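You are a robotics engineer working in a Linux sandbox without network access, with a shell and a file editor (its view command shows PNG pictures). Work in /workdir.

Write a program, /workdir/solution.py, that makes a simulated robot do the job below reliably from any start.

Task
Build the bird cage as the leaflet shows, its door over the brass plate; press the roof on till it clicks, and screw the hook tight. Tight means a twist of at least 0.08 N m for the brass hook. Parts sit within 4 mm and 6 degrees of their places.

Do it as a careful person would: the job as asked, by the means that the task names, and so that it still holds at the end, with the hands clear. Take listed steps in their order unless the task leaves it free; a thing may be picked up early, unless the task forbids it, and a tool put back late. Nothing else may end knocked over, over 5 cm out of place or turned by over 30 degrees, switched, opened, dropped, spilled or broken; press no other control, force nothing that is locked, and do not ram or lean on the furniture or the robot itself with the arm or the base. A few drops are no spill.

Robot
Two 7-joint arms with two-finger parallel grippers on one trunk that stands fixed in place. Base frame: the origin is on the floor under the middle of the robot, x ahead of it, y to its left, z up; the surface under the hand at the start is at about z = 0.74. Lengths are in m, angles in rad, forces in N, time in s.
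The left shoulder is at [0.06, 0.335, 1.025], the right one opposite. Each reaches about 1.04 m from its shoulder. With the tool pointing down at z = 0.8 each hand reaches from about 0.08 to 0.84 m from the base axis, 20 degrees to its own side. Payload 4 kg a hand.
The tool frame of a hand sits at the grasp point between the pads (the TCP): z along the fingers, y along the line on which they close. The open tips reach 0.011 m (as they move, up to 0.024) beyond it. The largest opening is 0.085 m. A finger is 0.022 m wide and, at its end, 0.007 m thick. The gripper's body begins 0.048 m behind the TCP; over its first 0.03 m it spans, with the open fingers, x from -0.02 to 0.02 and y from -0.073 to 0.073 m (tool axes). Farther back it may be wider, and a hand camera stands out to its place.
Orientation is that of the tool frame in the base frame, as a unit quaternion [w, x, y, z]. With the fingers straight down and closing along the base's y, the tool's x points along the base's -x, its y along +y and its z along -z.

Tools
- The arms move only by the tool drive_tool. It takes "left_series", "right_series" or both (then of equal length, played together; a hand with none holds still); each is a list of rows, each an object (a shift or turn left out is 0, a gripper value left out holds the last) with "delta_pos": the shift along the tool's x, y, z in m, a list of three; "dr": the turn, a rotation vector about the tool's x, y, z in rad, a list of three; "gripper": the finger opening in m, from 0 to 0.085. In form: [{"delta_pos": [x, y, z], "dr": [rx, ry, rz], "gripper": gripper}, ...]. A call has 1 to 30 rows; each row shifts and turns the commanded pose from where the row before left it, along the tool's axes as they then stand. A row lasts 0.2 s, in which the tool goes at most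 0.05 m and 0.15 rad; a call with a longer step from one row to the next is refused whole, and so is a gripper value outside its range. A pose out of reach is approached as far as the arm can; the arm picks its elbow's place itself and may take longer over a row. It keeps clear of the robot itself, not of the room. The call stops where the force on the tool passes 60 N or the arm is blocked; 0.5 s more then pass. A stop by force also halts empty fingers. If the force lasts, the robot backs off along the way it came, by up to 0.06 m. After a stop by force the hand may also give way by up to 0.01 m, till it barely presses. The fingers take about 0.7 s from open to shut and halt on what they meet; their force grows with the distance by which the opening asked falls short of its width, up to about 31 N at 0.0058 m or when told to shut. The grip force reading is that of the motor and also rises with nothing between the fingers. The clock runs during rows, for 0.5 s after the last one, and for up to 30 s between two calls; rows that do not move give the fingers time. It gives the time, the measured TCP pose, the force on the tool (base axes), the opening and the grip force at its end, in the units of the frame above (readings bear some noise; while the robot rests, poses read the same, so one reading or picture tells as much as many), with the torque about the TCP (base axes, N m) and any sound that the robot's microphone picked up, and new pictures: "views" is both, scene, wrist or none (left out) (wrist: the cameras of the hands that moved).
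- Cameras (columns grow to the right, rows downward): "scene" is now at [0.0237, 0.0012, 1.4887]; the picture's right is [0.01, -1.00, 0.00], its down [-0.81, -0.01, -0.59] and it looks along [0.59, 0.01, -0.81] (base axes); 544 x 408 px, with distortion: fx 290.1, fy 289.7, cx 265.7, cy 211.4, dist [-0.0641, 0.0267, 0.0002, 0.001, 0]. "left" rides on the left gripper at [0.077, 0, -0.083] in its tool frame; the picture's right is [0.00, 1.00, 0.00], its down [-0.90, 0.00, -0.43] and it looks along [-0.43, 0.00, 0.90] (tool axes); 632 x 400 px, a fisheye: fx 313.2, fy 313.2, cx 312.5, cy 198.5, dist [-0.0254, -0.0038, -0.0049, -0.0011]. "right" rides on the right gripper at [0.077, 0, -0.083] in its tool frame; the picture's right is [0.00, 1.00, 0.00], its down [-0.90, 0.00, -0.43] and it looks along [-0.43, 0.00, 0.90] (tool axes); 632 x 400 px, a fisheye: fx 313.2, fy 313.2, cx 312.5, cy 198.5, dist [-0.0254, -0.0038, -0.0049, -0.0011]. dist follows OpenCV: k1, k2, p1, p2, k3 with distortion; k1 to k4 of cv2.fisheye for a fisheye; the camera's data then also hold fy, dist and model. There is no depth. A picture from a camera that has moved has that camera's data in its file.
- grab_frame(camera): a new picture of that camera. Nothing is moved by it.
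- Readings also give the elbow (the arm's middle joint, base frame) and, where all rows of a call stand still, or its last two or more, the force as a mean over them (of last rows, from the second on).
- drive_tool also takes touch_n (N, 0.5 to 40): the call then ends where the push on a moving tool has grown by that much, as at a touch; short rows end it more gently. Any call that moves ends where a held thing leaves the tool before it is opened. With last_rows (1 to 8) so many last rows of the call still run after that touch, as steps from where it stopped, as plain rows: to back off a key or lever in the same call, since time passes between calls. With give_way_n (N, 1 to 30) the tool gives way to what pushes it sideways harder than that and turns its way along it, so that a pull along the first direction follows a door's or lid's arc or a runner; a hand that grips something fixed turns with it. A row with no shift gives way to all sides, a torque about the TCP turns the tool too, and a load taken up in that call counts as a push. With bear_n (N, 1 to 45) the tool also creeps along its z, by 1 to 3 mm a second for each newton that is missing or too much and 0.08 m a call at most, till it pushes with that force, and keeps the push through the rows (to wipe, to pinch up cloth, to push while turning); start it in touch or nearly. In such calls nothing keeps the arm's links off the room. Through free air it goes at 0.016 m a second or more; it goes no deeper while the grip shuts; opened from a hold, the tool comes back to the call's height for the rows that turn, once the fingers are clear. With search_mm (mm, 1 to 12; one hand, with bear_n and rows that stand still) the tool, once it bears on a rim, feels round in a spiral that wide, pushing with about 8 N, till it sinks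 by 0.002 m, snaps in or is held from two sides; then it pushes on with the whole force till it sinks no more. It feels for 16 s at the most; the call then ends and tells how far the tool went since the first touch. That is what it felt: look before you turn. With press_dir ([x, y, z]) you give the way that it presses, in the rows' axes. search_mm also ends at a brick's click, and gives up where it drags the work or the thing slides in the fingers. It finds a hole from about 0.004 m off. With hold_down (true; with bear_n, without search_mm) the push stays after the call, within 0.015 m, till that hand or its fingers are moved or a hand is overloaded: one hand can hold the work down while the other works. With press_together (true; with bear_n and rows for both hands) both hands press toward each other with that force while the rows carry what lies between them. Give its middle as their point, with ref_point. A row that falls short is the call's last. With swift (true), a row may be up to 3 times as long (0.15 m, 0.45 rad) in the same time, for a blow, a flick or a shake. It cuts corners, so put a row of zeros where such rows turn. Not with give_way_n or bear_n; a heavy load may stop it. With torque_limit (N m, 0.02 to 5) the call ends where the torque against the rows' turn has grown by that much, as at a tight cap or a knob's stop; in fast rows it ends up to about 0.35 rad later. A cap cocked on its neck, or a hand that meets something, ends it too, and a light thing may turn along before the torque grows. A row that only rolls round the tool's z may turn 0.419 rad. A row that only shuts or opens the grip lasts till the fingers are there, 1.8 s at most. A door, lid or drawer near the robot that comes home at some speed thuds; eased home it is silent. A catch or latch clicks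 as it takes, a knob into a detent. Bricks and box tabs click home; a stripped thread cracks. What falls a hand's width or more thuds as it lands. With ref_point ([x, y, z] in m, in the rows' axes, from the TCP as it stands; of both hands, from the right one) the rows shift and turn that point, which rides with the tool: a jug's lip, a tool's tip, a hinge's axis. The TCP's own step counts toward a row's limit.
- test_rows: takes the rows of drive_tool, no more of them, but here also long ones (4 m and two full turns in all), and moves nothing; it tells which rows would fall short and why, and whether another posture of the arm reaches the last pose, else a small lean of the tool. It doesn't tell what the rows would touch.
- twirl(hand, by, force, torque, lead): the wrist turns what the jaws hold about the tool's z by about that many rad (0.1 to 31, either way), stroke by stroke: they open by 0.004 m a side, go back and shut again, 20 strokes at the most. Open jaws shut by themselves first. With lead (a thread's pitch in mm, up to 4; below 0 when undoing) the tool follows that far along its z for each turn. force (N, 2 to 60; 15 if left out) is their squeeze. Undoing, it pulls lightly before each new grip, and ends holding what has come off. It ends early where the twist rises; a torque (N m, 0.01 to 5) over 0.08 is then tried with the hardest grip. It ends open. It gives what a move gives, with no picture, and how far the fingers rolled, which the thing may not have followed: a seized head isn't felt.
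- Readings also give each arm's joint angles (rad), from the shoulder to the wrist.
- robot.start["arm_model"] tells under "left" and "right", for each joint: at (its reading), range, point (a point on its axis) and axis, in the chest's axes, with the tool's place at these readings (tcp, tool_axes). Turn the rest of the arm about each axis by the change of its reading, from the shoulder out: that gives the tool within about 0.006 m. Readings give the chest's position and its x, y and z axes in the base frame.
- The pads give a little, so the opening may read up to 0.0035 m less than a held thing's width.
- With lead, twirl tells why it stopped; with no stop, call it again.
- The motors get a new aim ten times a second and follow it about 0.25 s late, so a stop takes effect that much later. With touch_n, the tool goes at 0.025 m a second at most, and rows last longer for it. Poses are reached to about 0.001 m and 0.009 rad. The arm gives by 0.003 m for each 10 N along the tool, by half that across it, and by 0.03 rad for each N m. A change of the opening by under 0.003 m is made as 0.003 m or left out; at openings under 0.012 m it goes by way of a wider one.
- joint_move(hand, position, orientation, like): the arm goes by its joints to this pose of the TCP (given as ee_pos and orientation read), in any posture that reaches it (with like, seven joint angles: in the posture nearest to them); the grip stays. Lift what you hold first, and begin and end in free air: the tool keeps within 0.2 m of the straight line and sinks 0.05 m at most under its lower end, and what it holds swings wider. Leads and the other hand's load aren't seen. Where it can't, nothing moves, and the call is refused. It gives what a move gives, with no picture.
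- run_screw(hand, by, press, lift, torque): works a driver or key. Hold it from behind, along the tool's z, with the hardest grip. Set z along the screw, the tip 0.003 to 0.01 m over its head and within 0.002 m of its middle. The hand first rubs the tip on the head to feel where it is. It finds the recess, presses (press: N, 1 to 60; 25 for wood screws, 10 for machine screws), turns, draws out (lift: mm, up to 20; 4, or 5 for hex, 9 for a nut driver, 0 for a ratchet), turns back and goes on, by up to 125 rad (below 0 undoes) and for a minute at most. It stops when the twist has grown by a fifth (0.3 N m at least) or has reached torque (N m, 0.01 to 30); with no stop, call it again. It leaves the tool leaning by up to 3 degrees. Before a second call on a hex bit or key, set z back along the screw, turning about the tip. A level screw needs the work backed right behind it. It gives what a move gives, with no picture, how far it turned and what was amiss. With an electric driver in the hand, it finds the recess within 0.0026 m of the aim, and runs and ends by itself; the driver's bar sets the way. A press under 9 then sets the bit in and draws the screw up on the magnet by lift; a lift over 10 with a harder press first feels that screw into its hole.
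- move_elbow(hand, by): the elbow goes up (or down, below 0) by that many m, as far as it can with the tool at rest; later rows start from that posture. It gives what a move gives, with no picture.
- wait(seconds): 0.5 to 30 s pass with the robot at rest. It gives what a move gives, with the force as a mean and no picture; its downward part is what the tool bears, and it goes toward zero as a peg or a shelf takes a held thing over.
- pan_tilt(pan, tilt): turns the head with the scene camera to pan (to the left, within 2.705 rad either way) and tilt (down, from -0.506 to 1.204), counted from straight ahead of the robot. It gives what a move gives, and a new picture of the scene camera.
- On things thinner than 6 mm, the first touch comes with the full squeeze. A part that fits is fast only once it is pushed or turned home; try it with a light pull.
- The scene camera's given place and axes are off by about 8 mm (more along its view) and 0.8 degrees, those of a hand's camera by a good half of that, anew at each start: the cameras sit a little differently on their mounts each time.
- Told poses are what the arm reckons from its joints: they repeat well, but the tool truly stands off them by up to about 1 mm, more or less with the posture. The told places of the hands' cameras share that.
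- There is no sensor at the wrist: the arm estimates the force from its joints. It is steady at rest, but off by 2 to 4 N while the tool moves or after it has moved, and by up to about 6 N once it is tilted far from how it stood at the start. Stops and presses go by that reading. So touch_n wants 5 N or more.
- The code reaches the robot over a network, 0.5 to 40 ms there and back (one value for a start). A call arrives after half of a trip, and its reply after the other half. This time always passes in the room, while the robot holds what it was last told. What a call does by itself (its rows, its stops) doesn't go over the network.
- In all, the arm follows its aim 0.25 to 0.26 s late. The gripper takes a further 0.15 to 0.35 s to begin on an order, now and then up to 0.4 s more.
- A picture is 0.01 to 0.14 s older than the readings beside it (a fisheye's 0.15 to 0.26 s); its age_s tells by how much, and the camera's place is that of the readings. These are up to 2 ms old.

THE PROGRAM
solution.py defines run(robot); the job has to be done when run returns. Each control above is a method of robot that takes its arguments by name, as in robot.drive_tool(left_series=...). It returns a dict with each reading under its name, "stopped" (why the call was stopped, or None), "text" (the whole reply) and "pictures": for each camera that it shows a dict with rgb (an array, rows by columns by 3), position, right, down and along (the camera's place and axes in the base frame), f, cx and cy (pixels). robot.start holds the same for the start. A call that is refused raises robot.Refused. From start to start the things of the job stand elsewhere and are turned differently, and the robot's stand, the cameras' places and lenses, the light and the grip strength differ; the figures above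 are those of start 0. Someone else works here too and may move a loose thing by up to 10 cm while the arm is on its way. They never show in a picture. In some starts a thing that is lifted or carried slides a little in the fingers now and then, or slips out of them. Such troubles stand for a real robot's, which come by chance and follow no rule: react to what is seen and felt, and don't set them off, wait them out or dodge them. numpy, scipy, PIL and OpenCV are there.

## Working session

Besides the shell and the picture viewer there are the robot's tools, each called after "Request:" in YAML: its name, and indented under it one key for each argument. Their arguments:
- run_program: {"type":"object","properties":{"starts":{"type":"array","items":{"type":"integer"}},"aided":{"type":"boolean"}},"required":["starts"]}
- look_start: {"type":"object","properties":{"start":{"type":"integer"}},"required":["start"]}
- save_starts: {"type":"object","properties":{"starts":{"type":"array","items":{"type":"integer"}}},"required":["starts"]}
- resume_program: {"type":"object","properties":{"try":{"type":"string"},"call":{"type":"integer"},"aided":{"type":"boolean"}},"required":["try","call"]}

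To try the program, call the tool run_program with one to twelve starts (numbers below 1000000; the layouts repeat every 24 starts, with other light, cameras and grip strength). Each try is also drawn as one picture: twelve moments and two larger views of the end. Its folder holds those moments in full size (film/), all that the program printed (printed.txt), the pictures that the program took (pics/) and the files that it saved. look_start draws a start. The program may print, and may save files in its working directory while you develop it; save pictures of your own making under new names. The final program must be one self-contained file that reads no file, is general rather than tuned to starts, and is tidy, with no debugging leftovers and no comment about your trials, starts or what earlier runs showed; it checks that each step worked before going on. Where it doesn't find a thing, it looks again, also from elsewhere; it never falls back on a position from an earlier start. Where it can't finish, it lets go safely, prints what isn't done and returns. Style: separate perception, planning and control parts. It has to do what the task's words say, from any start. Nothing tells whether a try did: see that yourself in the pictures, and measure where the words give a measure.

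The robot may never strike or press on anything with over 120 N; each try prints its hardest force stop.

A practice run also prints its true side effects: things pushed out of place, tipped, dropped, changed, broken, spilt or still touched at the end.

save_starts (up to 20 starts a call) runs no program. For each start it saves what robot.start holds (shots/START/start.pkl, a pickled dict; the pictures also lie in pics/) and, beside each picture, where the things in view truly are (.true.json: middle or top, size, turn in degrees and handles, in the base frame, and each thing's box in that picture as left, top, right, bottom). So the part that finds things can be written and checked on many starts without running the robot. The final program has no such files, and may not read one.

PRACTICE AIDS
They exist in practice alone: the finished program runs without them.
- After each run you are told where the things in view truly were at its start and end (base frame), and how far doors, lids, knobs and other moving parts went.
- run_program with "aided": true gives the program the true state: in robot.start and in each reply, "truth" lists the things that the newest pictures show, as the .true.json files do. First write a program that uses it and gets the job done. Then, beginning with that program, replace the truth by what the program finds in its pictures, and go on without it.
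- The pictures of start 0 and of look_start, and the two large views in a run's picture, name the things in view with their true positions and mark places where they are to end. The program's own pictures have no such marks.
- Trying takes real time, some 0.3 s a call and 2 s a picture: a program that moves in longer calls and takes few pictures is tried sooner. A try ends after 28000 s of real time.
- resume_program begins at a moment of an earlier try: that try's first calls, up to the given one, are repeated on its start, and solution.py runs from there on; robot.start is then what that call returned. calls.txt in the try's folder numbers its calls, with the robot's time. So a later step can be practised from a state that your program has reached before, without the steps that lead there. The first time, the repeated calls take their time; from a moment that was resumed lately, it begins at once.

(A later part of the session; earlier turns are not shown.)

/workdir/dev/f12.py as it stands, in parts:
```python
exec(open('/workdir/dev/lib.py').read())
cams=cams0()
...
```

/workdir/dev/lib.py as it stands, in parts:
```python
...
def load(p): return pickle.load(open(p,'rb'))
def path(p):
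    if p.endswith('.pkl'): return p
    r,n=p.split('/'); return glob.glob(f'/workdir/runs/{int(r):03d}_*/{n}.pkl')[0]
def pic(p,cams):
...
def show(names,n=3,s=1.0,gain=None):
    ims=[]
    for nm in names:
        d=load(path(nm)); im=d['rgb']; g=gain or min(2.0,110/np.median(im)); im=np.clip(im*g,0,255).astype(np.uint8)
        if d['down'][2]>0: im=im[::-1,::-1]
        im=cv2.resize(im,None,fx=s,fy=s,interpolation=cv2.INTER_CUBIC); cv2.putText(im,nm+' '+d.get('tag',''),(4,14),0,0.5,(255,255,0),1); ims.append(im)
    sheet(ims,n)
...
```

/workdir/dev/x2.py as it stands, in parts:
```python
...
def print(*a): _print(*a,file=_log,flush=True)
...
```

Request:
run_program:
  starts: [0,1,2,3,4,5,6,7,8,9,10,11]
  aided: true

```text
start 0: the program ran to its end; ended at 113 s after 33 calls; force stops 0; side effects: none; picture: runs/022_start0/film.png
truly, at the start (base frame, m): side grille middle [0.72, 0.22, 0.832], turned -92.0 degrees; side grille middle [0.775, 0.218, 0.832], turned -92.0 degrees; back grille middle [0.844, 0.216, 0.832], turned -92.0 degrees; front grille middle [0.659, 0.222, 0.832], turned -92.0 degrees; sliding door middle [0.466, -0.299, 0.794], turned -90.0 degrees; floor pan middle [0.557, 0.195, 0.751], turned -89.0 degrees; wooden perch middle [0.511, 0.378, 0.772], turned -86.0 degrees; seed cup middle [0.48, -0.171, 0.755], turned -105.0 degrees; seed cup middle [0.55, -0.269, 0.755], turned -101.0 degrees; cage roof middle [0.728, -0.295, 0.771], turned -78.0 degrees; brass hook middle [0.476, -0.369, 0.79], turned 0.0 degrees; door holder middle [0.475, -0.324, 0.761], turned -90.0 degrees; perch holder middle [0.511, 0.378, 0.757], turned -86.0 degrees; cage frame middle [0.615, -0.02, 0.834], turned -90.0 degrees
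truly, at the end (base frame, m): side grille middle [0.72, 0.22, 0.832], turned -92.0 degrees; side grille middle [0.775, 0.218, 0.832], turned -92.0 degrees; back grille middle [0.844, 0.216, 0.832], turned -92.0 degrees; front grille middle [0.659, 0.222, 0.832], turned -92.0 degrees; sliding door middle [0.466, -0.299, 0.794], turned -90.0 degrees; floor pan middle [0.557, 0.195, 0.751], turned -89.0 degrees; wooden perch middle [0.511, 0.378, 0.772], turned -86.0 degrees; seed cup middle [0.48, -0.171, 0.755], turned -105.0 degrees; seed cup middle [0.55, -0.269, 0.755], turned -101.0 degrees; cage roof middle [0.728, -0.295, 0.771], turned -78.0 degrees; brass hook middle [0.476, -0.369, 0.79], turned 0.0 degrees; door holder middle [0.475, -0.324, 0.761], turned -90.0 degrees; perch holder middle [0.511, 0.378, 0.757], turned -86.0 degrees

start 1: the program ran to its end; ended at 117 s after 35 calls; force stops 0; side effects: none; picture: runs/022_start1/film.png
truly, at the start (base frame, m): side grille middle [0.735, 0.238, 0.832], turned -88.0 degrees; side grille middle [0.79, 0.24, 0.832], turned -88.0 degrees; back grille middle [0.858, 0.242, 0.832], turned -88.0 degrees; front grille middle [0.673, 0.235, 0.832], turned -88.0 degrees; sliding door middle [0.547, -0.389, 0.794], turned -108.0 degrees; floor pan middle [0.532, 0.204, 0.751], turned -90.0 degrees; wooden perch middle [0.574, 0.389, 0.772], turned -115.0 degrees; seed cup middle [0.467, -0.152, 0.755], turned -68.0 degrees; seed cup middle [0.573, -0.213, 0.755], turned -71.0 degrees; cage roof middle [0.72, -0.28, 0.771], turned -90.0 degrees; brass hook middle [0.534, -0.458, 0.79], turned -18.0 degrees; perch holder middle [0.574, 0.389, 0.757], turned -115.0 degrees; cage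 frame middle [0.615, -0.02, 0.834], turned -90.0 degrees; grille holder middle [0.763, 0.239, 0.765], turned -88.0 degrees; door holder middle [0.548, -0.415, 0.761], turned -108.0 degrees
truly, at the end (base frame, m): side grille middle [0.735, 0.238, 0.832], turned -88.0 degrees; side grille middle [0.79, 0.24, 0.832], turned -88.0 degrees; back grille middle [0.858, 0.242, 0.832], turned -88.0 degrees; front grille middle [0.673, 0.235, 0.832], turned -88.0 degrees; sliding door middle [0.547, -0.389, 0.794], turned -108.0 degrees; floor pan middle [0.532, 0.204, 0.751], turned -90.0 degrees; wooden perch middle [0.574, 0.389, 0.772], turned -115.0 degrees; seed cup middle [0.467, -0.152, 0.755], turned -68.0 degrees; seed cup middle [0.573, -0.213, 0.755], turned -71.0 degrees; cage roof middle [0.72, -0.28, 0.771], turned -90.0 degrees; brass hook middle [0.534, -0.458, 0.79], turned -18.0 degrees; door holder middle [0.548, -0.415, 0.761], turned -108.0 degrees

start 2: the program ran to its end; ended at 119 s after 36 calls; force stops 0; side effects: none; picture: runs/022_start2/film.png
truly, at the start (base frame, m): side grille middle [0.713, 0.21, 0.832], turned -91.0 degrees; side grille middle [0.768, 0.209, 0.832], turned -91.0 degrees; back grille middle [0.837, 0.207, 0.832], turned -91.0 degrees; front grille middle [0.652, 0.211, 0.832], turned -91.0 degrees; sliding door middle [0.503, -0.381, 0.794], turned -85.0 degrees; floor pan middle [0.533, 0.192, 0.751], turned -93.0 degrees; wooden perch middle [0.539, 0.378, 0.772], turned -66.0 degrees; seed cup middle [0.542, -0.197, 0.755], turned -92.0 degrees; seed cup middle [0.461, -0.15, 0.755], turned -70.0 degrees; cage roof middle [0.701, -0.264, 0.771], turned -90.0 degrees; brass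 hook middle [0.518, -0.45, 0.79], turned 5.0 degrees; cage frame middle [0.615, -0.02, 0.834], turned -90.0 degrees; door holder middle [0.514, -0.405, 0.761], turned -85.0 degrees
truly, at the end (base frame, m): side grille middle [0.713, 0.21, 0.832], turned -91.0 degrees; side grille middle [0.768, 0.209, 0.832], turned -91.0 degrees; back grille middle [0.837, 0.207, 0.832], turned -91.0 degrees; front grille middle [0.652, 0.211, 0.832], turned -91.0 degrees; sliding door middle [0.503, -0.381, 0.794], turned -85.0 degrees; floor pan middle [0.533, 0.192, 0.751], turned -93.0 degrees; wooden perch middle [0.539, 0.378, 0.772], turned -66.0 degrees; seed cup middle [0.542, -0.197, 0.755], turned -92.0 degrees; seed cup middle [0.461, -0.15, 0.755], turned -70.0 degrees; cage roof middle [0.701, -0.264, 0.771], turned -90.0 degrees; brass hook middle [0.518, -0.45, 0.79], turned 5.0 degrees; door holder middle [0.514, -0.405, 0.761], turned -85.0 degrees; perch holder middle [0.539, 0.378, 0.757], turned -66.0 degrees

start 3: the program ran to its end; ended at 115 s after 34 calls; force stops 0; side effects: none; picture: runs/022_start3/film.png
truly, at the start (base frame, m): side grille middle [0.752, 0.228, 0.832], turned -83.0 degrees; side grille middle [0.806, 0.235, 0.832], turned -83.0 degrees; back grille middle [0.874, 0.243, 0.832], turned -83.0 degrees; front grille middle [0.69, 0.221, 0.832], turned -83.0 degrees; sliding door middle [0.49, -0.328, 0.794], turned -97.0 degrees; floor pan middle [0.545, 0.191, 0.751], turned -80.0 degrees; wooden perch middle [0.506, 0.38, 0.772], turned -74.0 degrees; seed cup middle [0.538, -0.191, 0.755], turned -88.0 degrees; seed cup middle [0.466, -0.14, 0.755], turned -93.0 degrees; cage roof middle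 [0.722, -0.27, 0.771], turned -97.0 degrees; brass hook middle [0.491, -0.399, 0.79], turned -7.0 degrees; door holder middle [0.496, -0.354, 0.761], turned -97.0 degrees; cage frame middle [0.615, -0.02, 0.834], turned -90.0 degrees; perch holder middle [0.506, 0.38, 0.757], turned -74.0 degrees
truly, at the end (base frame, m): side grille middle [0.752, 0.228, 0.832], turned -83.0 degrees; side grille middle [0.806, 0.235, 0.832], turned -83.0 degrees; back grille middle [0.874, 0.243, 0.832], turned -83.0 degrees; front grille middle [0.69, 0.221, 0.832], turned -83.0 degrees; sliding door middle [0.49, -0.328, 0.794], turned -97.0 degrees; floor pan middle [0.545, 0.191, 0.751], turned -80.0 degrees; wooden perch middle [0.506, 0.38, 0.772], turned -74.0 degrees; seed cup middle [0.538, -0.191, 0.755], turned -88.0 degrees; seed cup middle [0.466, -0.14, 0.755], turned -93.0 degrees; cage roof middle [0.722, -0.27, 0.771], turned -97.0 degrees; brass hook middle [0.491, -0.399, 0.79], turned -7.0 degrees; door holder middle [0.496, -0.354, 0.761], turned -97.0 degrees; perch holder middle [0.506, 0.38, 0.757], turned -74.0 degrees

start 4: the program ran to its end; ended at 122 s after 36 calls; force stops 0; side effects: none; picture: runs/022_start4/film.png
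truly, at the start (base frame, m): side grille middle [0.767, 0.283, 0.832], turned -108.0 degrees; side grille middle [0.819, 0.266, 0.832], turned -108.0 degrees; back grille middle [0.884, 0.246, 0.832], turned -108.0 degrees; front grille middle [0.708, 0.302, 0.832], turned -108.0 degrees; sliding door middle [0.465, -0.344, 0.794], turned -94.0 degrees; floor pan middle [0.532, 0.179, 0.751], turned -90.0 degrees; wooden perch middle [0.514, 0.388, 0.772], turned -101.0 degrees; seed cup middle [0.468, -0.116, 0.755], turned -91.0 degrees; seed cup middle [0.481, -0.211, 0.755], turned -68.0 degrees; cage roof middle [0.703, -0.267, 0.771], turned -82.0 degrees; brass hook middle [0.47, -0.414, 0.79], turned -4.0 degrees; cage frame middle [0.615, -0.02, 0.834], turned -90.0 degrees; door holder middle [0.473, -0.369, 0.761], turned -94.0 degrees; perch holder middle [0.514, 0.388, 0.757], turned -101.0 degrees
truly, at the end (base frame, m): side grille middle [0.767, 0.283, 0.832], turned -108.0 degrees; side grille middle [0.819, 0.266, 0.832], turned -108.0 degrees; back grille middle [0.884, 0.246, 0.832], turned -108.0 degrees; front grille middle [0.708, 0.302, 0.832], turned -108.0 degrees; sliding door middle [0.465, -0.344, 0.794], turned -94.0 degrees; floor pan middle [0.532, 0.179, 0.751], turned -90.0 degrees; wooden perch middle [0.514, 0.388, 0.772], turned -101.0 degrees; seed cup middle [0.468, -0.116, 0.755], turned -91.0 degrees; seed cup middle [0.481, -0.211, 0.755], turned -68.0 degrees; cage roof middle [0.703, -0.267, 0.771], turned -82.0 degrees; brass hook middle [0.47, -0.414, 0.79], turned -4.0 degrees; door holder middle [0.473, -0.369, 0.761], turned -94.0 degrees; perch holder middle [0.514, 0.388, 0.757], turned -101.0 degrees

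start 5: the program crashed; ended at 7 s after 3 calls; force stops 2, the hardest at 71 N; side effects: none; picture: runs/022_start5/film.png
truly, at the start (base frame, m): side grille middle [0.751, 0.284, 0.832], turned -79.0 degrees; side grille middle [0.805, 0.294, 0.832], turned -79.0 degrees; back grille middle [0.872, 0.307, 0.832], turned -79.0 degrees; front grille middle [0.69, 0.272, 0.832], turned -79.0 degrees; sliding door middle [0.513, -0.331, 0.794], turned -93.0 degrees; floor pan middle [0.517, 0.188, 0.751], turned -84.0 degrees; wooden perch middle [0.5, 0.38, 0.772], turned -115.0 degrees; seed cup middle [0.53, -0.178, 0.755], turned -87.0 degrees; seed cup middle [0.497, -0.255, 0.755], turned -94.0 degrees; cage roof middle [0.706, -0.275, 0.771], turned -96.0 degrees; brass hook middle [0.519, -0.401, 0.79], turned -3.0 degrees; door holder middle [0.521, -0.356, 0.761], turned -93.0 degrees; cage frame middle [0.615, -0.02, 0.834], turned -90.0 degrees; perch holder middle [0.5, 0.38, 0.757], turned -115.0 degrees
truly, at the end (base frame, m): side grille middle [0.751, 0.284, 0.832], turned -79.0 degrees; side grille middle [0.805, 0.294, 0.832], turned -79.0 degrees; back grille middle [0.872, 0.307, 0.832], turned -79.0 degrees; front grille middle [0.69, 0.272, 0.832], turned -79.0 degrees; sliding door middle [0.513, -0.331, 0.794], turned -93.0 degrees; floor pan middle [0.517, 0.188, 0.751], turned -84.0 degrees; wooden perch middle [0.5, 0.38, 0.772], turned -115.0 degrees; seed cup middle [0.53, -0.178, 0.755], turned -87.0 degrees; seed cup middle [0.497, -0.255, 0.755], turned -94.0 degrees; cage roof middle [0.706, -0.275, 0.771], turned -96.0 degrees; brass hook middle [0.519, -0.401, 0.79], turned -3.0 degrees; door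 holder middle [0.521, -0.356, 0.761], turned -93.0 degrees; cage frame middle [0.615, -0.02, 0.834], turned -90.0 degrees; perch holder middle [0.5, 0.38, 0.757], turned -115.0 degrees
Traceback (most recent call last):
  File "solution.py", line 1626, in run
    for arm in job.arms.values(): job.park(arm)
                                  ~~~~~~~~^^^^^
  File "solution.py", line 1316, in park
    arm.travel(rest)
    ~~~~~~~~~~^^^^^^
  File "solution.py", line 1267, in travel
    raise Trouble(f"the {self.side} arm was stopped on its way: {reply['stopped']}")
<run_path>.Trouble: the left arm was stopped on its way: stopped (left hand): the force on the tool passed its limit at 63 N (the readings are from after the stop); the commanded pose is now the measured one

start 6: the program ran to its end; ended at 118 s after 36 calls; force stops 0; side effects: none; picture: runs/022_start6/film.png
truly, at the start (base frame, m): side grille middle [0.733, 0.233, 0.832], turned -101.0 degrees; side grille middle [0.787, 0.222, 0.832], turned -101.0 degrees; back grille middle [0.854, 0.209, 0.832], turned -101.0 degrees; front grille middle [0.673, 0.245, 0.832], turned -101.0 degrees; sliding door middle [0.535, -0.385, 0.794], turned -92.0 degrees; floor pan middle [0.55, 0.19, 0.751], turned -90.0 degrees; wooden perch middle [0.539, 0.373, 0.772], turned -108.0 degrees; seed cup middle [0.46, -0.158, 0.755], turned -93.0 degrees; seed cup middle [0.552, -0.244, 0.755], turned -124.0 degrees; cage roof middle [0.72, -0.292, 0.771], turned -89.0 degrees; brass hook middle [0.541, -0.456, 0.79], turned -2.0 degrees; door holder middle [0.543, -0.411, 0.761], turned -92.0 degrees; cage frame middle [0.615, -0.02, 0.834], turned -90.0 degrees
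truly, at the end (base frame, m): side grille middle [0.733, 0.233, 0.832], turned -101.0 degrees; side grille middle [0.787, 0.222, 0.832], turned -101.0 degrees; back grille middle [0.854, 0.209, 0.832], turned -101.0 degrees; front grille middle [0.673, 0.245, 0.832], turned -101.0 degrees; sliding door middle [0.535, -0.385, 0.794], turned -92.0 degrees; floor pan middle [0.55, 0.19, 0.751], turned -90.0 degrees; wooden perch middle [0.539, 0.373, 0.772], turned -108.0 degrees; seed cup middle [0.46, -0.158, 0.755], turned -93.0 degrees; seed cup middle [0.552, -0.244, 0.755], turned -124.0 degrees; cage roof middle [0.72, -0.292, 0.771], turned -89.0 degrees; brass hook middle [0.541, -0.456, 0.79], turned -2.0 degrees; perch holder middle [0.539, 0.373, 0.757], turned -108.0 degrees; door holder middle [0.543, -0.411, 0.761], turned -92.0 degrees

start 7: the program ran to its end; ended at 121 s after 35 calls; force stops 1, the hardest at 64 N; side effects: none; picture: runs/022_start7/film.png
truly, at the start (base frame, m): side grille middle [0.723, 0.251, 0.832], turned -98.0 degrees; side grille middle [0.777, 0.243, 0.832], turned -98.0 degrees; back grille middle [0.845, 0.234, 0.832], turned -98.0 degrees; front grille middle [0.662, 0.259, 0.832], turned -98.0 degrees; sliding door middle [0.462, -0.252, 0.794], turned -96.0 degrees; floor pan middle [0.536, 0.187, 0.751], turned -92.0 degrees; wooden perch middle [0.539, 0.392, 0.772], turned -89.0 degrees; seed cup middle [0.571, -0.176, 0.755], turned -92.0 degrees; seed cup middle [0.577, -0.281, 0.755], turned -85.0 degrees; cage roof middle [0.73, -0.27, 0.771], turned -86.0 degrees; brass hook middle [0.464, -0.322, 0.79], turned -6.0 degrees; door holder middle [0.468, -0.278, 0.761],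 turned -96.0 degrees; cage frame middle [0.615, -0.02, 0.834], turned -90.0 degrees; perch holder middle [0.539, 0.392, 0.757], turned -89.0 degrees
truly, at the end (base frame, m): side grille middle [0.723, 0.251, 0.832], turned -98.0 degrees; side grille middle [0.777, 0.243, 0.832], turned -98.0 degrees; back grille middle [0.845, 0.234, 0.832], turned -98.0 degrees; front grille middle [0.662, 0.259, 0.832], turned -98.0 degrees; sliding door middle [0.462, -0.252, 0.794], turned -96.0 degrees; floor pan middle [0.536, 0.187, 0.751], turned -92.0 degrees; wooden perch middle [0.539, 0.392, 0.772], turned -89.0 degrees; seed cup middle [0.571, -0.176, 0.755], turned -92.0 degrees; seed cup middle [0.577, -0.281, 0.755], turned -85.0 degrees; cage roof middle [0.73, -0.27, 0.771], turned -86.0 degrees; brass hook middle [0.464, -0.322, 0.79], turned -6.0 degrees; door holder middle [0.468, -0.278, 0.761], turned -96.0 degrees; perch holder middle [0.539, 0.392, 0.757], turned -89.0 degrees

start 8: the program ran to its end; ended at 118 s after 36 calls; force stops 0; side effects: none; picture: runs/022_start8/film.png
truly, at the start (base frame, m): side grille middle [0.725, 0.255, 0.832], turned -98.0 degrees; side grille middle [0.779, 0.247, 0.832], turned -98.0 degrees; back grille middle [0.847, 0.237, 0.832], turned -98.0 degrees; front grille middle [0.664, 0.263, 0.832], turned -98.0 degrees; sliding door middle [0.519, -0.37, 0.794], turned -90.0 degrees; floor pan middle [0.529, 0.183, 0.751], turned -85.0 degrees; wooden perch middle [0.551, 0.375, 0.772], turned -63.0 degrees; seed cup middle [0.553, -0.17, 0.755], turned -87.0 degrees; seed cup middle [0.477, -0.247, 0.755], turned -125.0 degrees; cage roof middle [0.71, -0.262, 0.771], turned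 -94.0 degrees; brass hook middle [0.529, -0.44, 0.79], turned 0.0 degrees; door holder middle [0.529, -0.395, 0.761], turned -90.0 degrees; cage frame middle [0.615, -0.02, 0.834], turned -90.0 degrees
truly, at the end (base frame, m): side grille middle [0.725, 0.255, 0.832], turned -98.0 degrees; side grille middle [0.779, 0.247, 0.832], turned -98.0 degrees; back grille middle [0.847, 0.237, 0.832], turned -98.0 degrees; front grille middle [0.664, 0.263, 0.832], turned -98.0 degrees; sliding door middle [0.519, -0.37, 0.794], turned -90.0 degrees; floor pan middle [0.529, 0.183, 0.751], turned -85.0 degrees; wooden perch middle [0.551, 0.375, 0.772], turned -63.0 degrees; seed cup middle [0.553, -0.17, 0.755], turned -87.0 degrees; seed cup middle [0.477, -0.247, 0.755], turned -125.0 degrees; cage roof middle [0.71, -0.262, 0.771], turned -94.0 degrees; brass hook middle [0.529, -0.44, 0.79], turned 0.0 degrees; door holder middle [0.529, -0.395, 0.761], turned -90.0 degrees; perch holder middle [0.551, 0.375, 0.757], turned -63.0 degrees

start 9: the program ran to its end; ended at 118 s after 36 calls; force stops 0; side effects: none; picture: runs/022_start9/film.png
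truly, at the start (base frame, m): side grille middle [0.746, 0.266, 0.832], turned -63.0 degrees; side grille middle [0.796, 0.29, 0.832], turned -63.0 degrees; back grille middle [0.857, 0.321, 0.832], turned -63.0 degrees; front grille middle [0.691, 0.238, 0.832], turned -63.0 degrees; sliding door middle [0.466, -0.34, 0.794], turned -83.0 degrees; floor pan middle [0.526, 0.187, 0.751], turned -80.0 degrees; wooden perch middle [0.531, 0.378, 0.772], turned -70.0 degrees; seed cup middle [0.486, -0.167, 0.755], turned -68.0 degrees; seed cup middle [0.459, -0.24, 0.755], turned -93.0 degrees; cage roof middle [0.705, -0.288, 0.771], turned -88.0 degrees; brass hook middle [0.484, -0.408, 0.79], turned 7.0 degrees; door holder middle [0.478, -0.364, 0.761], turned -83.0 degrees; cage frame middle [0.615, -0.02, 0.834], turned -90.0 degrees
truly, at the end (base frame, m): side grille middle [0.746, 0.266, 0.832], turned -63.0 degrees; side grille middle [0.796, 0.29, 0.832], turned -63.0 degrees; back grille middle [0.857, 0.321, 0.832], turned -63.0 degrees; front grille middle [0.691, 0.238, 0.832], turned -63.0 degrees; sliding door middle [0.466, -0.34, 0.794], turned -83.0 degrees; floor pan middle [0.526, 0.187, 0.751], turned -80.0 degrees; wooden perch middle [0.531, 0.378, 0.772], turned -70.0 degrees; seed cup middle [0.486, -0.167, 0.755], turned -68.0 degrees; seed cup middle [0.459, -0.24, 0.755], turned -93.0 degrees; cage roof middle [0.705, -0.288, 0.771], turned -88.0 degrees; brass hook middle [0.484, -0.408, 0.79], turned 7.0 degrees; door holder middle [0.478, -0.364, 0.761], turned -83.0 degrees; perch holder middle [0.531, 0.378, 0.757], turned -70.0 degrees

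start 10: the program ran to its end; ended at 119 s after 36 calls; force stops 0; side effects: none; picture: runs/022_start10/film.png
truly, at the start (base frame, m): side grille middle [0.724, 0.259, 0.832], turned -83.0 degrees; side grille middle [0.778, 0.265, 0.832], turned -83.0 degrees; back grille middle [0.846, 0.273, 0.832], turned -83.0 degrees; front grille middle [0.662, 0.252, 0.832], turned -83.0 degrees; sliding door middle [0.509, -0.363, 0.794], turned -126.0 degrees; floor pan middle [0.532, 0.18, 0.751], turned -87.0 degrees; wooden perch middle [0.503, 0.368, 0.772], turned -66.0 degrees; seed cup middle [0.512, -0.167, 0.755], turned -108.0 degrees; seed cup middle [0.517, -0.278, 0.755], turned -63.0 degrees; cage roof middle [0.693, -0.291, 0.771], turned -92.0 degrees; brass hook middle [0.476, -0.425, 0.79], turned -36.0 degrees; door holder middle [0.502, -0.388, 0.761], turned -126.0 degrees; cage frame middle [0.615, -0.02, 0.834], turned -90.0 degrees
truly, at the end (base frame, m): side grille middle [0.724, 0.259, 0.832], turned -83.0 degrees; side grille middle [0.778, 0.265, 0.832], turned -83.0 degrees; back grille middle [0.846, 0.273, 0.832], turned -83.0 degrees; front grille middle [0.662, 0.252, 0.832], turned -83.0 degrees; sliding door middle [0.509, -0.363, 0.794], turned -126.0 degrees; floor pan middle [0.532, 0.18, 0.751], turned -87.0 degrees; wooden perch middle [0.503, 0.368, 0.772], turned -66.0 degrees; seed cup middle [0.512, -0.167, 0.755], turned -108.0 degrees; seed cup middle [0.517, -0.278, 0.755], turned -63.0 degrees; cage roof middle [0.693, -0.291, 0.771], turned -92.0 degrees; brass hook middle [0.476, -0.425, 0.79], turned -36.0 degrees; door holder middle [0.502, -0.388, 0.761], turned -126.0 degrees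; perch holder middle [0.503, 0.368, 0.757], turned -66.0 degrees

start 11: the program ran to its end; ended at 118 s after 35 calls; force stops 0; side effects: none; picture: runs/022_start11/film.png
truly, at the start (base frame, m): side grille middle [0.732, 0.247, 0.832], turned -99.0 degrees; side grille middle [0.787, 0.239, 0.832], turned -99.0 degrees; back grille middle [0.854, 0.229, 0.832], turned -99.0 degrees; front grille middle [0.671, 0.257, 0.832], turned -99.0 degrees; sliding door middle [0.515, -0.345, 0.794], turned -99.0 degrees; floor pan middle [0.551, 0.183, 0.751], turned -84.0 degrees; wooden perch middle [0.485, 0.384, 0.772], turned -107.0 degrees; seed cup middle [0.463, -0.163, 0.755], turned -66.0 degrees; seed cup middle [0.564, -0.167, 0.755], turned -91.0 degrees; cage roof middle [0.716, -0.314, 0.771], turned -88.0 degrees; brass hook middle [0.513, -0.416, 0.79], turned -9.0 degrees; perch holder middle [0.485, 0.384, 0.757], turned -107.0 degrees; door holder middle [0.52, -0.371, 0.761], turned -99.0 degrees; cage frame middle [0.615, -0.02, 0.834], turned -90.0 degrees; grille holder middle [0.76, 0.243, 0.765], turned -99.0 degrees
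truly, at the end (base frame, m): side grille middle [0.732, 0.247, 0.832], turned -99.0 degrees; side grille middle [0.787, 0.239, 0.832], turned -99.0 degrees; back grille middle [0.854, 0.229, 0.832], turned -99.0 degrees; front grille middle [0.671, 0.257, 0.832], turned -99.0 degrees; sliding door middle [0.515, -0.345, 0.794], turned -99.0 degrees; floor pan middle [0.551, 0.183, 0.751], turned -84.0 degrees; wooden perch middle [0.485, 0.384, 0.772], turned -107.0 degrees; seed cup middle [0.463, -0.163, 0.755], turned -66.0 degrees; seed cup middle [0.564, -0.167, 0.755], turned -91.0 degrees; cage roof middle [0.716, -0.314, 0.771], turned -88.0 degrees; brass hook middle [0.513, -0.416, 0.79], turned -9.0 degrees; perch holder middle [0.485, 0.384, 0.757], turned -107.0 degrees; door holder middle [0.52, -0.371, 0.761], turned -99.0 degrees
```

```bash
cd /workdir && head -12 runs/022_start5/log.txt | cut -c1-330; echo; head -12 runs/022_start7/log.txt | cut -c1-330; python3 - <<'EOF'
import pickle
for s in range(12):
    st=pickle.load(open(f'shots/{s}/start.pkl','rb'))
    for h in('left','right'): print(s,h,st[h+'_ee_pos'],st[h+'_orientation'],st[h+'_elbow'],st[h+'_joint angles'], st[h+'_gripper_width'])
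    print(st['head pan, tilt'], st['chest position'])
EOF
```

```text
  #1 l drive 5  [0.5071, 0.7447, 1.1211] F [-0.3, 1.4, -0.2] [-0.07, -0.18, 0.02] w 0.0852 q [-0.72  0.9   0.32  0.19 -0.28  2.06 -2.36] ey 0.55 t 1.6
      >> left hand out of reach, approached as far as the arm can: row 4 (row 4: joint 6 at its end (1 is at the shoulder); short by 0.039 m and 0.0 rad)
  #2 l drive 10  [0.5059, 0.5971, 1.1119] F [1.9, 5.6, -1.5] [0.04, -0.11, -0.04] w 0.0852 q [-0.25  0.42  0.3   1.14  0.07  1.48 -2.63] ey 0.38 t 4.1
      >> stops so far: 1, the hardest at 71 N | stopped in row 8 (left hand): the force on the tool passed its limit at 71 N (the readings are from after the stop); the commanded pose is now the measured one
  #3 l joint 0  [0.4831, 0.6094, 1.113] F [0.5, 5.7, -4.0] [-0.02, -0.04, 0.12] w 0.0852 q [-0.29  0.38  0.27  1.2   0.11  1.45 -2.06] ey 0.38 t 7.3
      >> stops so far: 2, the hardest at 71 N | stopped (left hand): the force on the tool passed its limit at 63 N (the readings are from after the stop); the commanded pose is now the measured one

  #1 l drive 6  [0.5012, 0.7484, 1.1256] F [0.2, 2.7, 0.4] [-0.36, 0.04, -0.17] w 0.0851 q [-0.76  0.89 -0.01  0.19  0.01  2.05 -2.38] ey 0.56 t 1.7
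      >> left hand out of reach, approached as far as the arm can: row 4 (row 4: joint 6 at its end (1 is at the shoulder); short by 0.008 m and 0.0 rad)
  #2 l drive 10  [0.5005, 0.5959, 1.1157] F [0.7, 7.5, 1.8] [-0.32, -0.15, -0.14] w 0.0851 q [-0.46  0.41 -0.05  1.13  0.21  1.51 -2.73] ey 0.41 t 4.0
      >> stops so far: 1, the hardest at 64 N | stopped in row 8 (left hand): the force on the tool passed its limit at 64 N (the readings are from after the stop); the commanded pose is now the measured one
  #3 l joint 0  [0.3299, 0.38, 1.1401] F [-0.6, 4.1, 0.1] [-0.48, 0.04, -0.12] w 0.0851 q [-0.17 -0.09  0.01  1.64  0.01  1.59  0.18] ey 0.33 t 13.2
      >> stops so far: 1, the hardest at 64 N
  #4 r joint 0  [0.3304, -0.3805, 1.1404] F [0.1, 0.7, -0.3] [-0.18, -0.07, 0.05] w 0.0851 q [-0.26 -0.09 -0.06  1.64 -0.01  1.59  0.2 ] ey -0.33 t 20.3
      >> stops so far: 1, the hardest at 64 N
  #5 l joint 0  [0.5525, 0.239, 1.0608] F [1.5, 5.0, 1.5] [-0.55, 0.44, -0.38] w 0.0851 q [ 0.26  0.1  -0.02  1.9   0.31  0.57 -0.49] ey 0.33 t 23.9
      >> stops so far: 1, the hardest at 64 N
  #6 l drive 1  [0.5526, 0.2394, 1.061] F [1.4, 5.1, 1.5] [-0.55, 0.43, -0.38] w 0.0851 q [ 0.26  0.1  -0.02  1.9   0.31  0.57 -0.49] ey 0.33 t 24.7
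      >> stops so far: 1, the hardest at 64 N
0 left [0.4262, 0.1729, 1.0926] [0.0, 0.0, 1.0, 0.0] [0.157, 0.331, 1.4338] [0.047, 0.237, -0.463, 1.463, 0.106, 1.466, 2.63] 0.0853
0 right [0.431, -0.1596, 1.104] [-0.001, 0.0, 1.0, -0.001] [0.1732, -0.3371, 1.43] [-0.009, 0.281, -0.6, 1.395, 0.157, 1.517, 2.56] 0.0853
[0.014, 0.935] [0.0002, 0.0, 1.0248]
1 left [0.507, 0.194, 1.0068] [-0.001, 0.001, 1.0, 0.001] [0.249, 0.3521, 1.4002] [-0.08, 0.478, -0.586, 1.449, 0.267, 1.297, 2.615] 0.0851
1 right [0.4186, -0.191, 1.0747] [0.001, 0.0, 1.0, 0.001] [0.175, -0.3869, 1.426] [-0.394, 0.323, -1.037, 1.545, 0.279, 1.429, 2.484] 0.0851
[0.009, 0.859] [0.0001, -0.0001, 1.0247]
2 left [0.3238, 0.5575, 1.141] [0.0, 0.0, 1.0, -0.001] [0.085, 0.3528, 1.444] [-0.581, 0.079, 0.15, 1.473, -0.012, 1.592, -2.41] 0.0852
2 right [0.4295, -0.1648, 1.0713] [0.0, 0.0, 1.0, 0.0] [0.184, -0.3559, 1.4261] [-0.15, 0.316, -0.784, 1.496, 0.223, 1.421, 2.501] 0.0852
[-0.033, 0.855] [0.0001, -0.0001, 1.0248]
3 left [0.4209, 0.1856, 1.1024] [0.001, -0.001, 1.0, 0.0] [0.1768, 0.3841, 1.425] [-0.368, 0.325, -1.042, 1.454, 0.279, 1.522, 2.475] 0.0853
3 right [0.5085, -0.1917, 1.023] [0.0, 0.0, 1.0, 0.0] [0.2689, -0.389, 1.3849] [-0.237, 0.555, -0.904, 1.4, 0.433, 1.395, 2.473] 0.0853
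[0.009, 0.826] [0.0001, 0.0001, 1.0248]
4 left [0.5099, 0.7413, 1.0028] [0.0, 0.001, 1.0, 0.0] [0.293, 0.5129, 1.3231] [-0.648, 0.778, 0.251, 0.838, -0.176, 1.539, -2.307] 0.0851
4 right [0.51, -0.1882, 1.0141] [0.0, 0.0, 1.0, 0.0] [0.272, -0.385, 1.3838] [-0.22, 0.56, -0.883, 1.414, 0.433, 1.368, 2.468] 0.0851
[0.017, 0.756] [0.0, -0.0, 1.0247]
5 left [0.5074, 0.7445, 1.0008] [0.001, 0.0, 1.0, 0.0] [0.2992, 0.509, 1.3221] [-0.625, 0.784, 0.326, 0.846, -0.229, 1.538, -2.274] 0.0852
5 right [0.425, -0.1762, 1.0882] [0.001, 0.001, 1.0, 0.001] [0.1841, -0.377, 1.424] [-0.302, 0.333, -0.979, 1.473, 0.276, 1.48, 2.464] 0.0852
[0.098, 0.866] [-0.0002, -0.0, 1.0246]
6 left [0.3264, 0.554, 1.1469] [-0.001, 0.0, 1.0, 0.0] [0.086, 0.3519, 1.4441] [-0.536, 0.077, 0.183, 1.456, -0.014, 1.611, -2.423] 0.0853
6 right [0.4835, -0.2481, 1.0038] [0.0, 0.0, 1.0, 0.0] [0.2559, -0.4571, 1.3749] [-0.534, 0.604, -1.199, 1.571, 0.571, 1.363, 2.416] 0.0853
[-0.068, 0.969] [-0.0, 0.0, 1.0248]
7 left [0.5023, 0.7488, 0.998] [0.001, 0.0, 1.0, 0.0] [0.286, 0.52, 1.324] [-0.681, 0.777, 0.204, 0.857, -0.143, 1.518, -2.307] 0.0851
7 right [0.4146, -0.1991, 1.0927] [0.001, 0.002, 1.0, 0.001] [0.1841, -0.413, 1.4179] [-0.525, 0.377, -1.253, 1.51, 0.358, 1.511, 2.41] 0.0851
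[0.182, 0.721] [-0.0, -0.0001, 1.0249]
8 left [0.3229, 0.5581, 1.1282] [0.0, 0.0, 1.0, 0.0] [0.0849, 0.3531, 1.4441] [-0.586, 0.077, 0.147, 1.515, -0.01, 1.55, -2.41] 0.0852
8 right [0.4687, -0.275, 1.0519] [0.0, 0.001, 1.0, 0.0] [0.237, -0.487, 1.373] [-0.681, 0.611, -1.407, 1.515, 0.602, 1.524, 2.417] 0.0852
[0.066, 0.763] [0.0, -0.0001, 1.0249]
9 left [0.3158, 0.5672, 1.1457] [-0.001, 0.0, 1.0, 0.0] [0.084, 0.355, 1.444] [-0.649, 0.082, 0.113, 1.454, -0.009, 1.607, -2.381] 0.0852
9 right [0.479, -0.2564, 1.046] [0.0, 0.001, 1.0, 0.001] [0.2431, -0.4631, 1.3801] [-0.585, 0.579, -1.281, 1.489, 0.553, 1.482, 2.443] 0.0852
[-0.087, 0.909] [0.0001, -0.0002, 1.0247]
10 left [0.3236, 0.5588, 1.1697] [0.001, -0.001, 1.0, 0.0] [0.0929, 0.3471, 1.4439] [-0.319, 0.082, 0.45, 1.384, -0.037, 1.682, -2.377] 0.0851
10 right [0.4946, -0.2253, 1.0003] [0.0, 0.0, 1.0, 0.0] [0.2589, -0.4199, 1.384] [-0.387, 0.559, -1.007, 1.527, 0.48, 1.323, 2.47] 0.0851
[0.051, 0.78] [0.0001, -0.0001, 1.0248]
11 left [0.494, 0.226, 1.0113] [0.0, 0.0, 1.0, -0.001] [0.2262, 0.3649, 1.41] [-0.168, 0.422, -0.592, 1.515, 0.241, 1.276, 2.688] 0.085
11 right [0.5054, -0.1996, 1.0467] [0.0, 0.0, 1.0, -0.001] [0.253, -0.384, 1.3951] [-0.234, 0.508, -0.862, 1.363, 0.384, 1.442, 2.529] 0.085
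[0.073, 0.848] [0.0001, -0.0002, 1.025]
```

View /workdir/runs/022_start5/film.png

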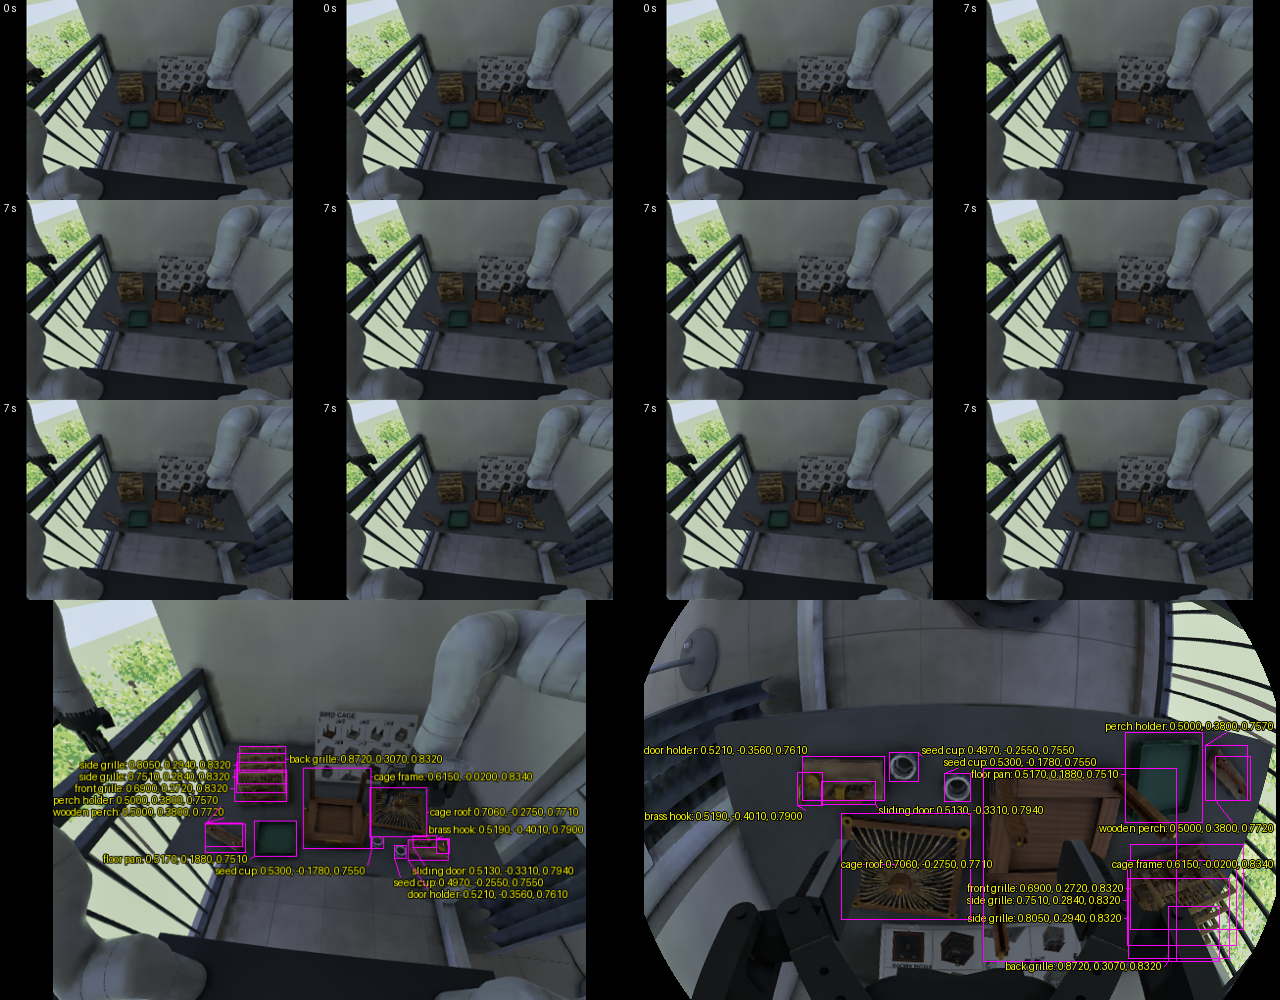

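```bash
cd /workdir
python3 - <<'EOF'
import re
s=open('dev/lib.py').read()
s=s.replace("""    r,n=p.split('/'); return glob.glob(f'/workdir/runs/{int(r):03d}_*/{n}.pkl')[0]""","""    r,n=p.split('/'); r,st=(r.split('s')+['*'])[:2]; return glob.glob(f'/workdir/runs/{int(r):03d}_start{st}/{n}.pkl')[0]""")
open('dev/lib.py','w').write(s)
EOF
python3 - <<'EOF'
exec(open('/workdir/dev/lib.py').read())
show([f'22s{s}/p00{k}' for s in (1,4,9) for k in (0,1)],2,1.2)
EOF
```

```text
(no output)
```

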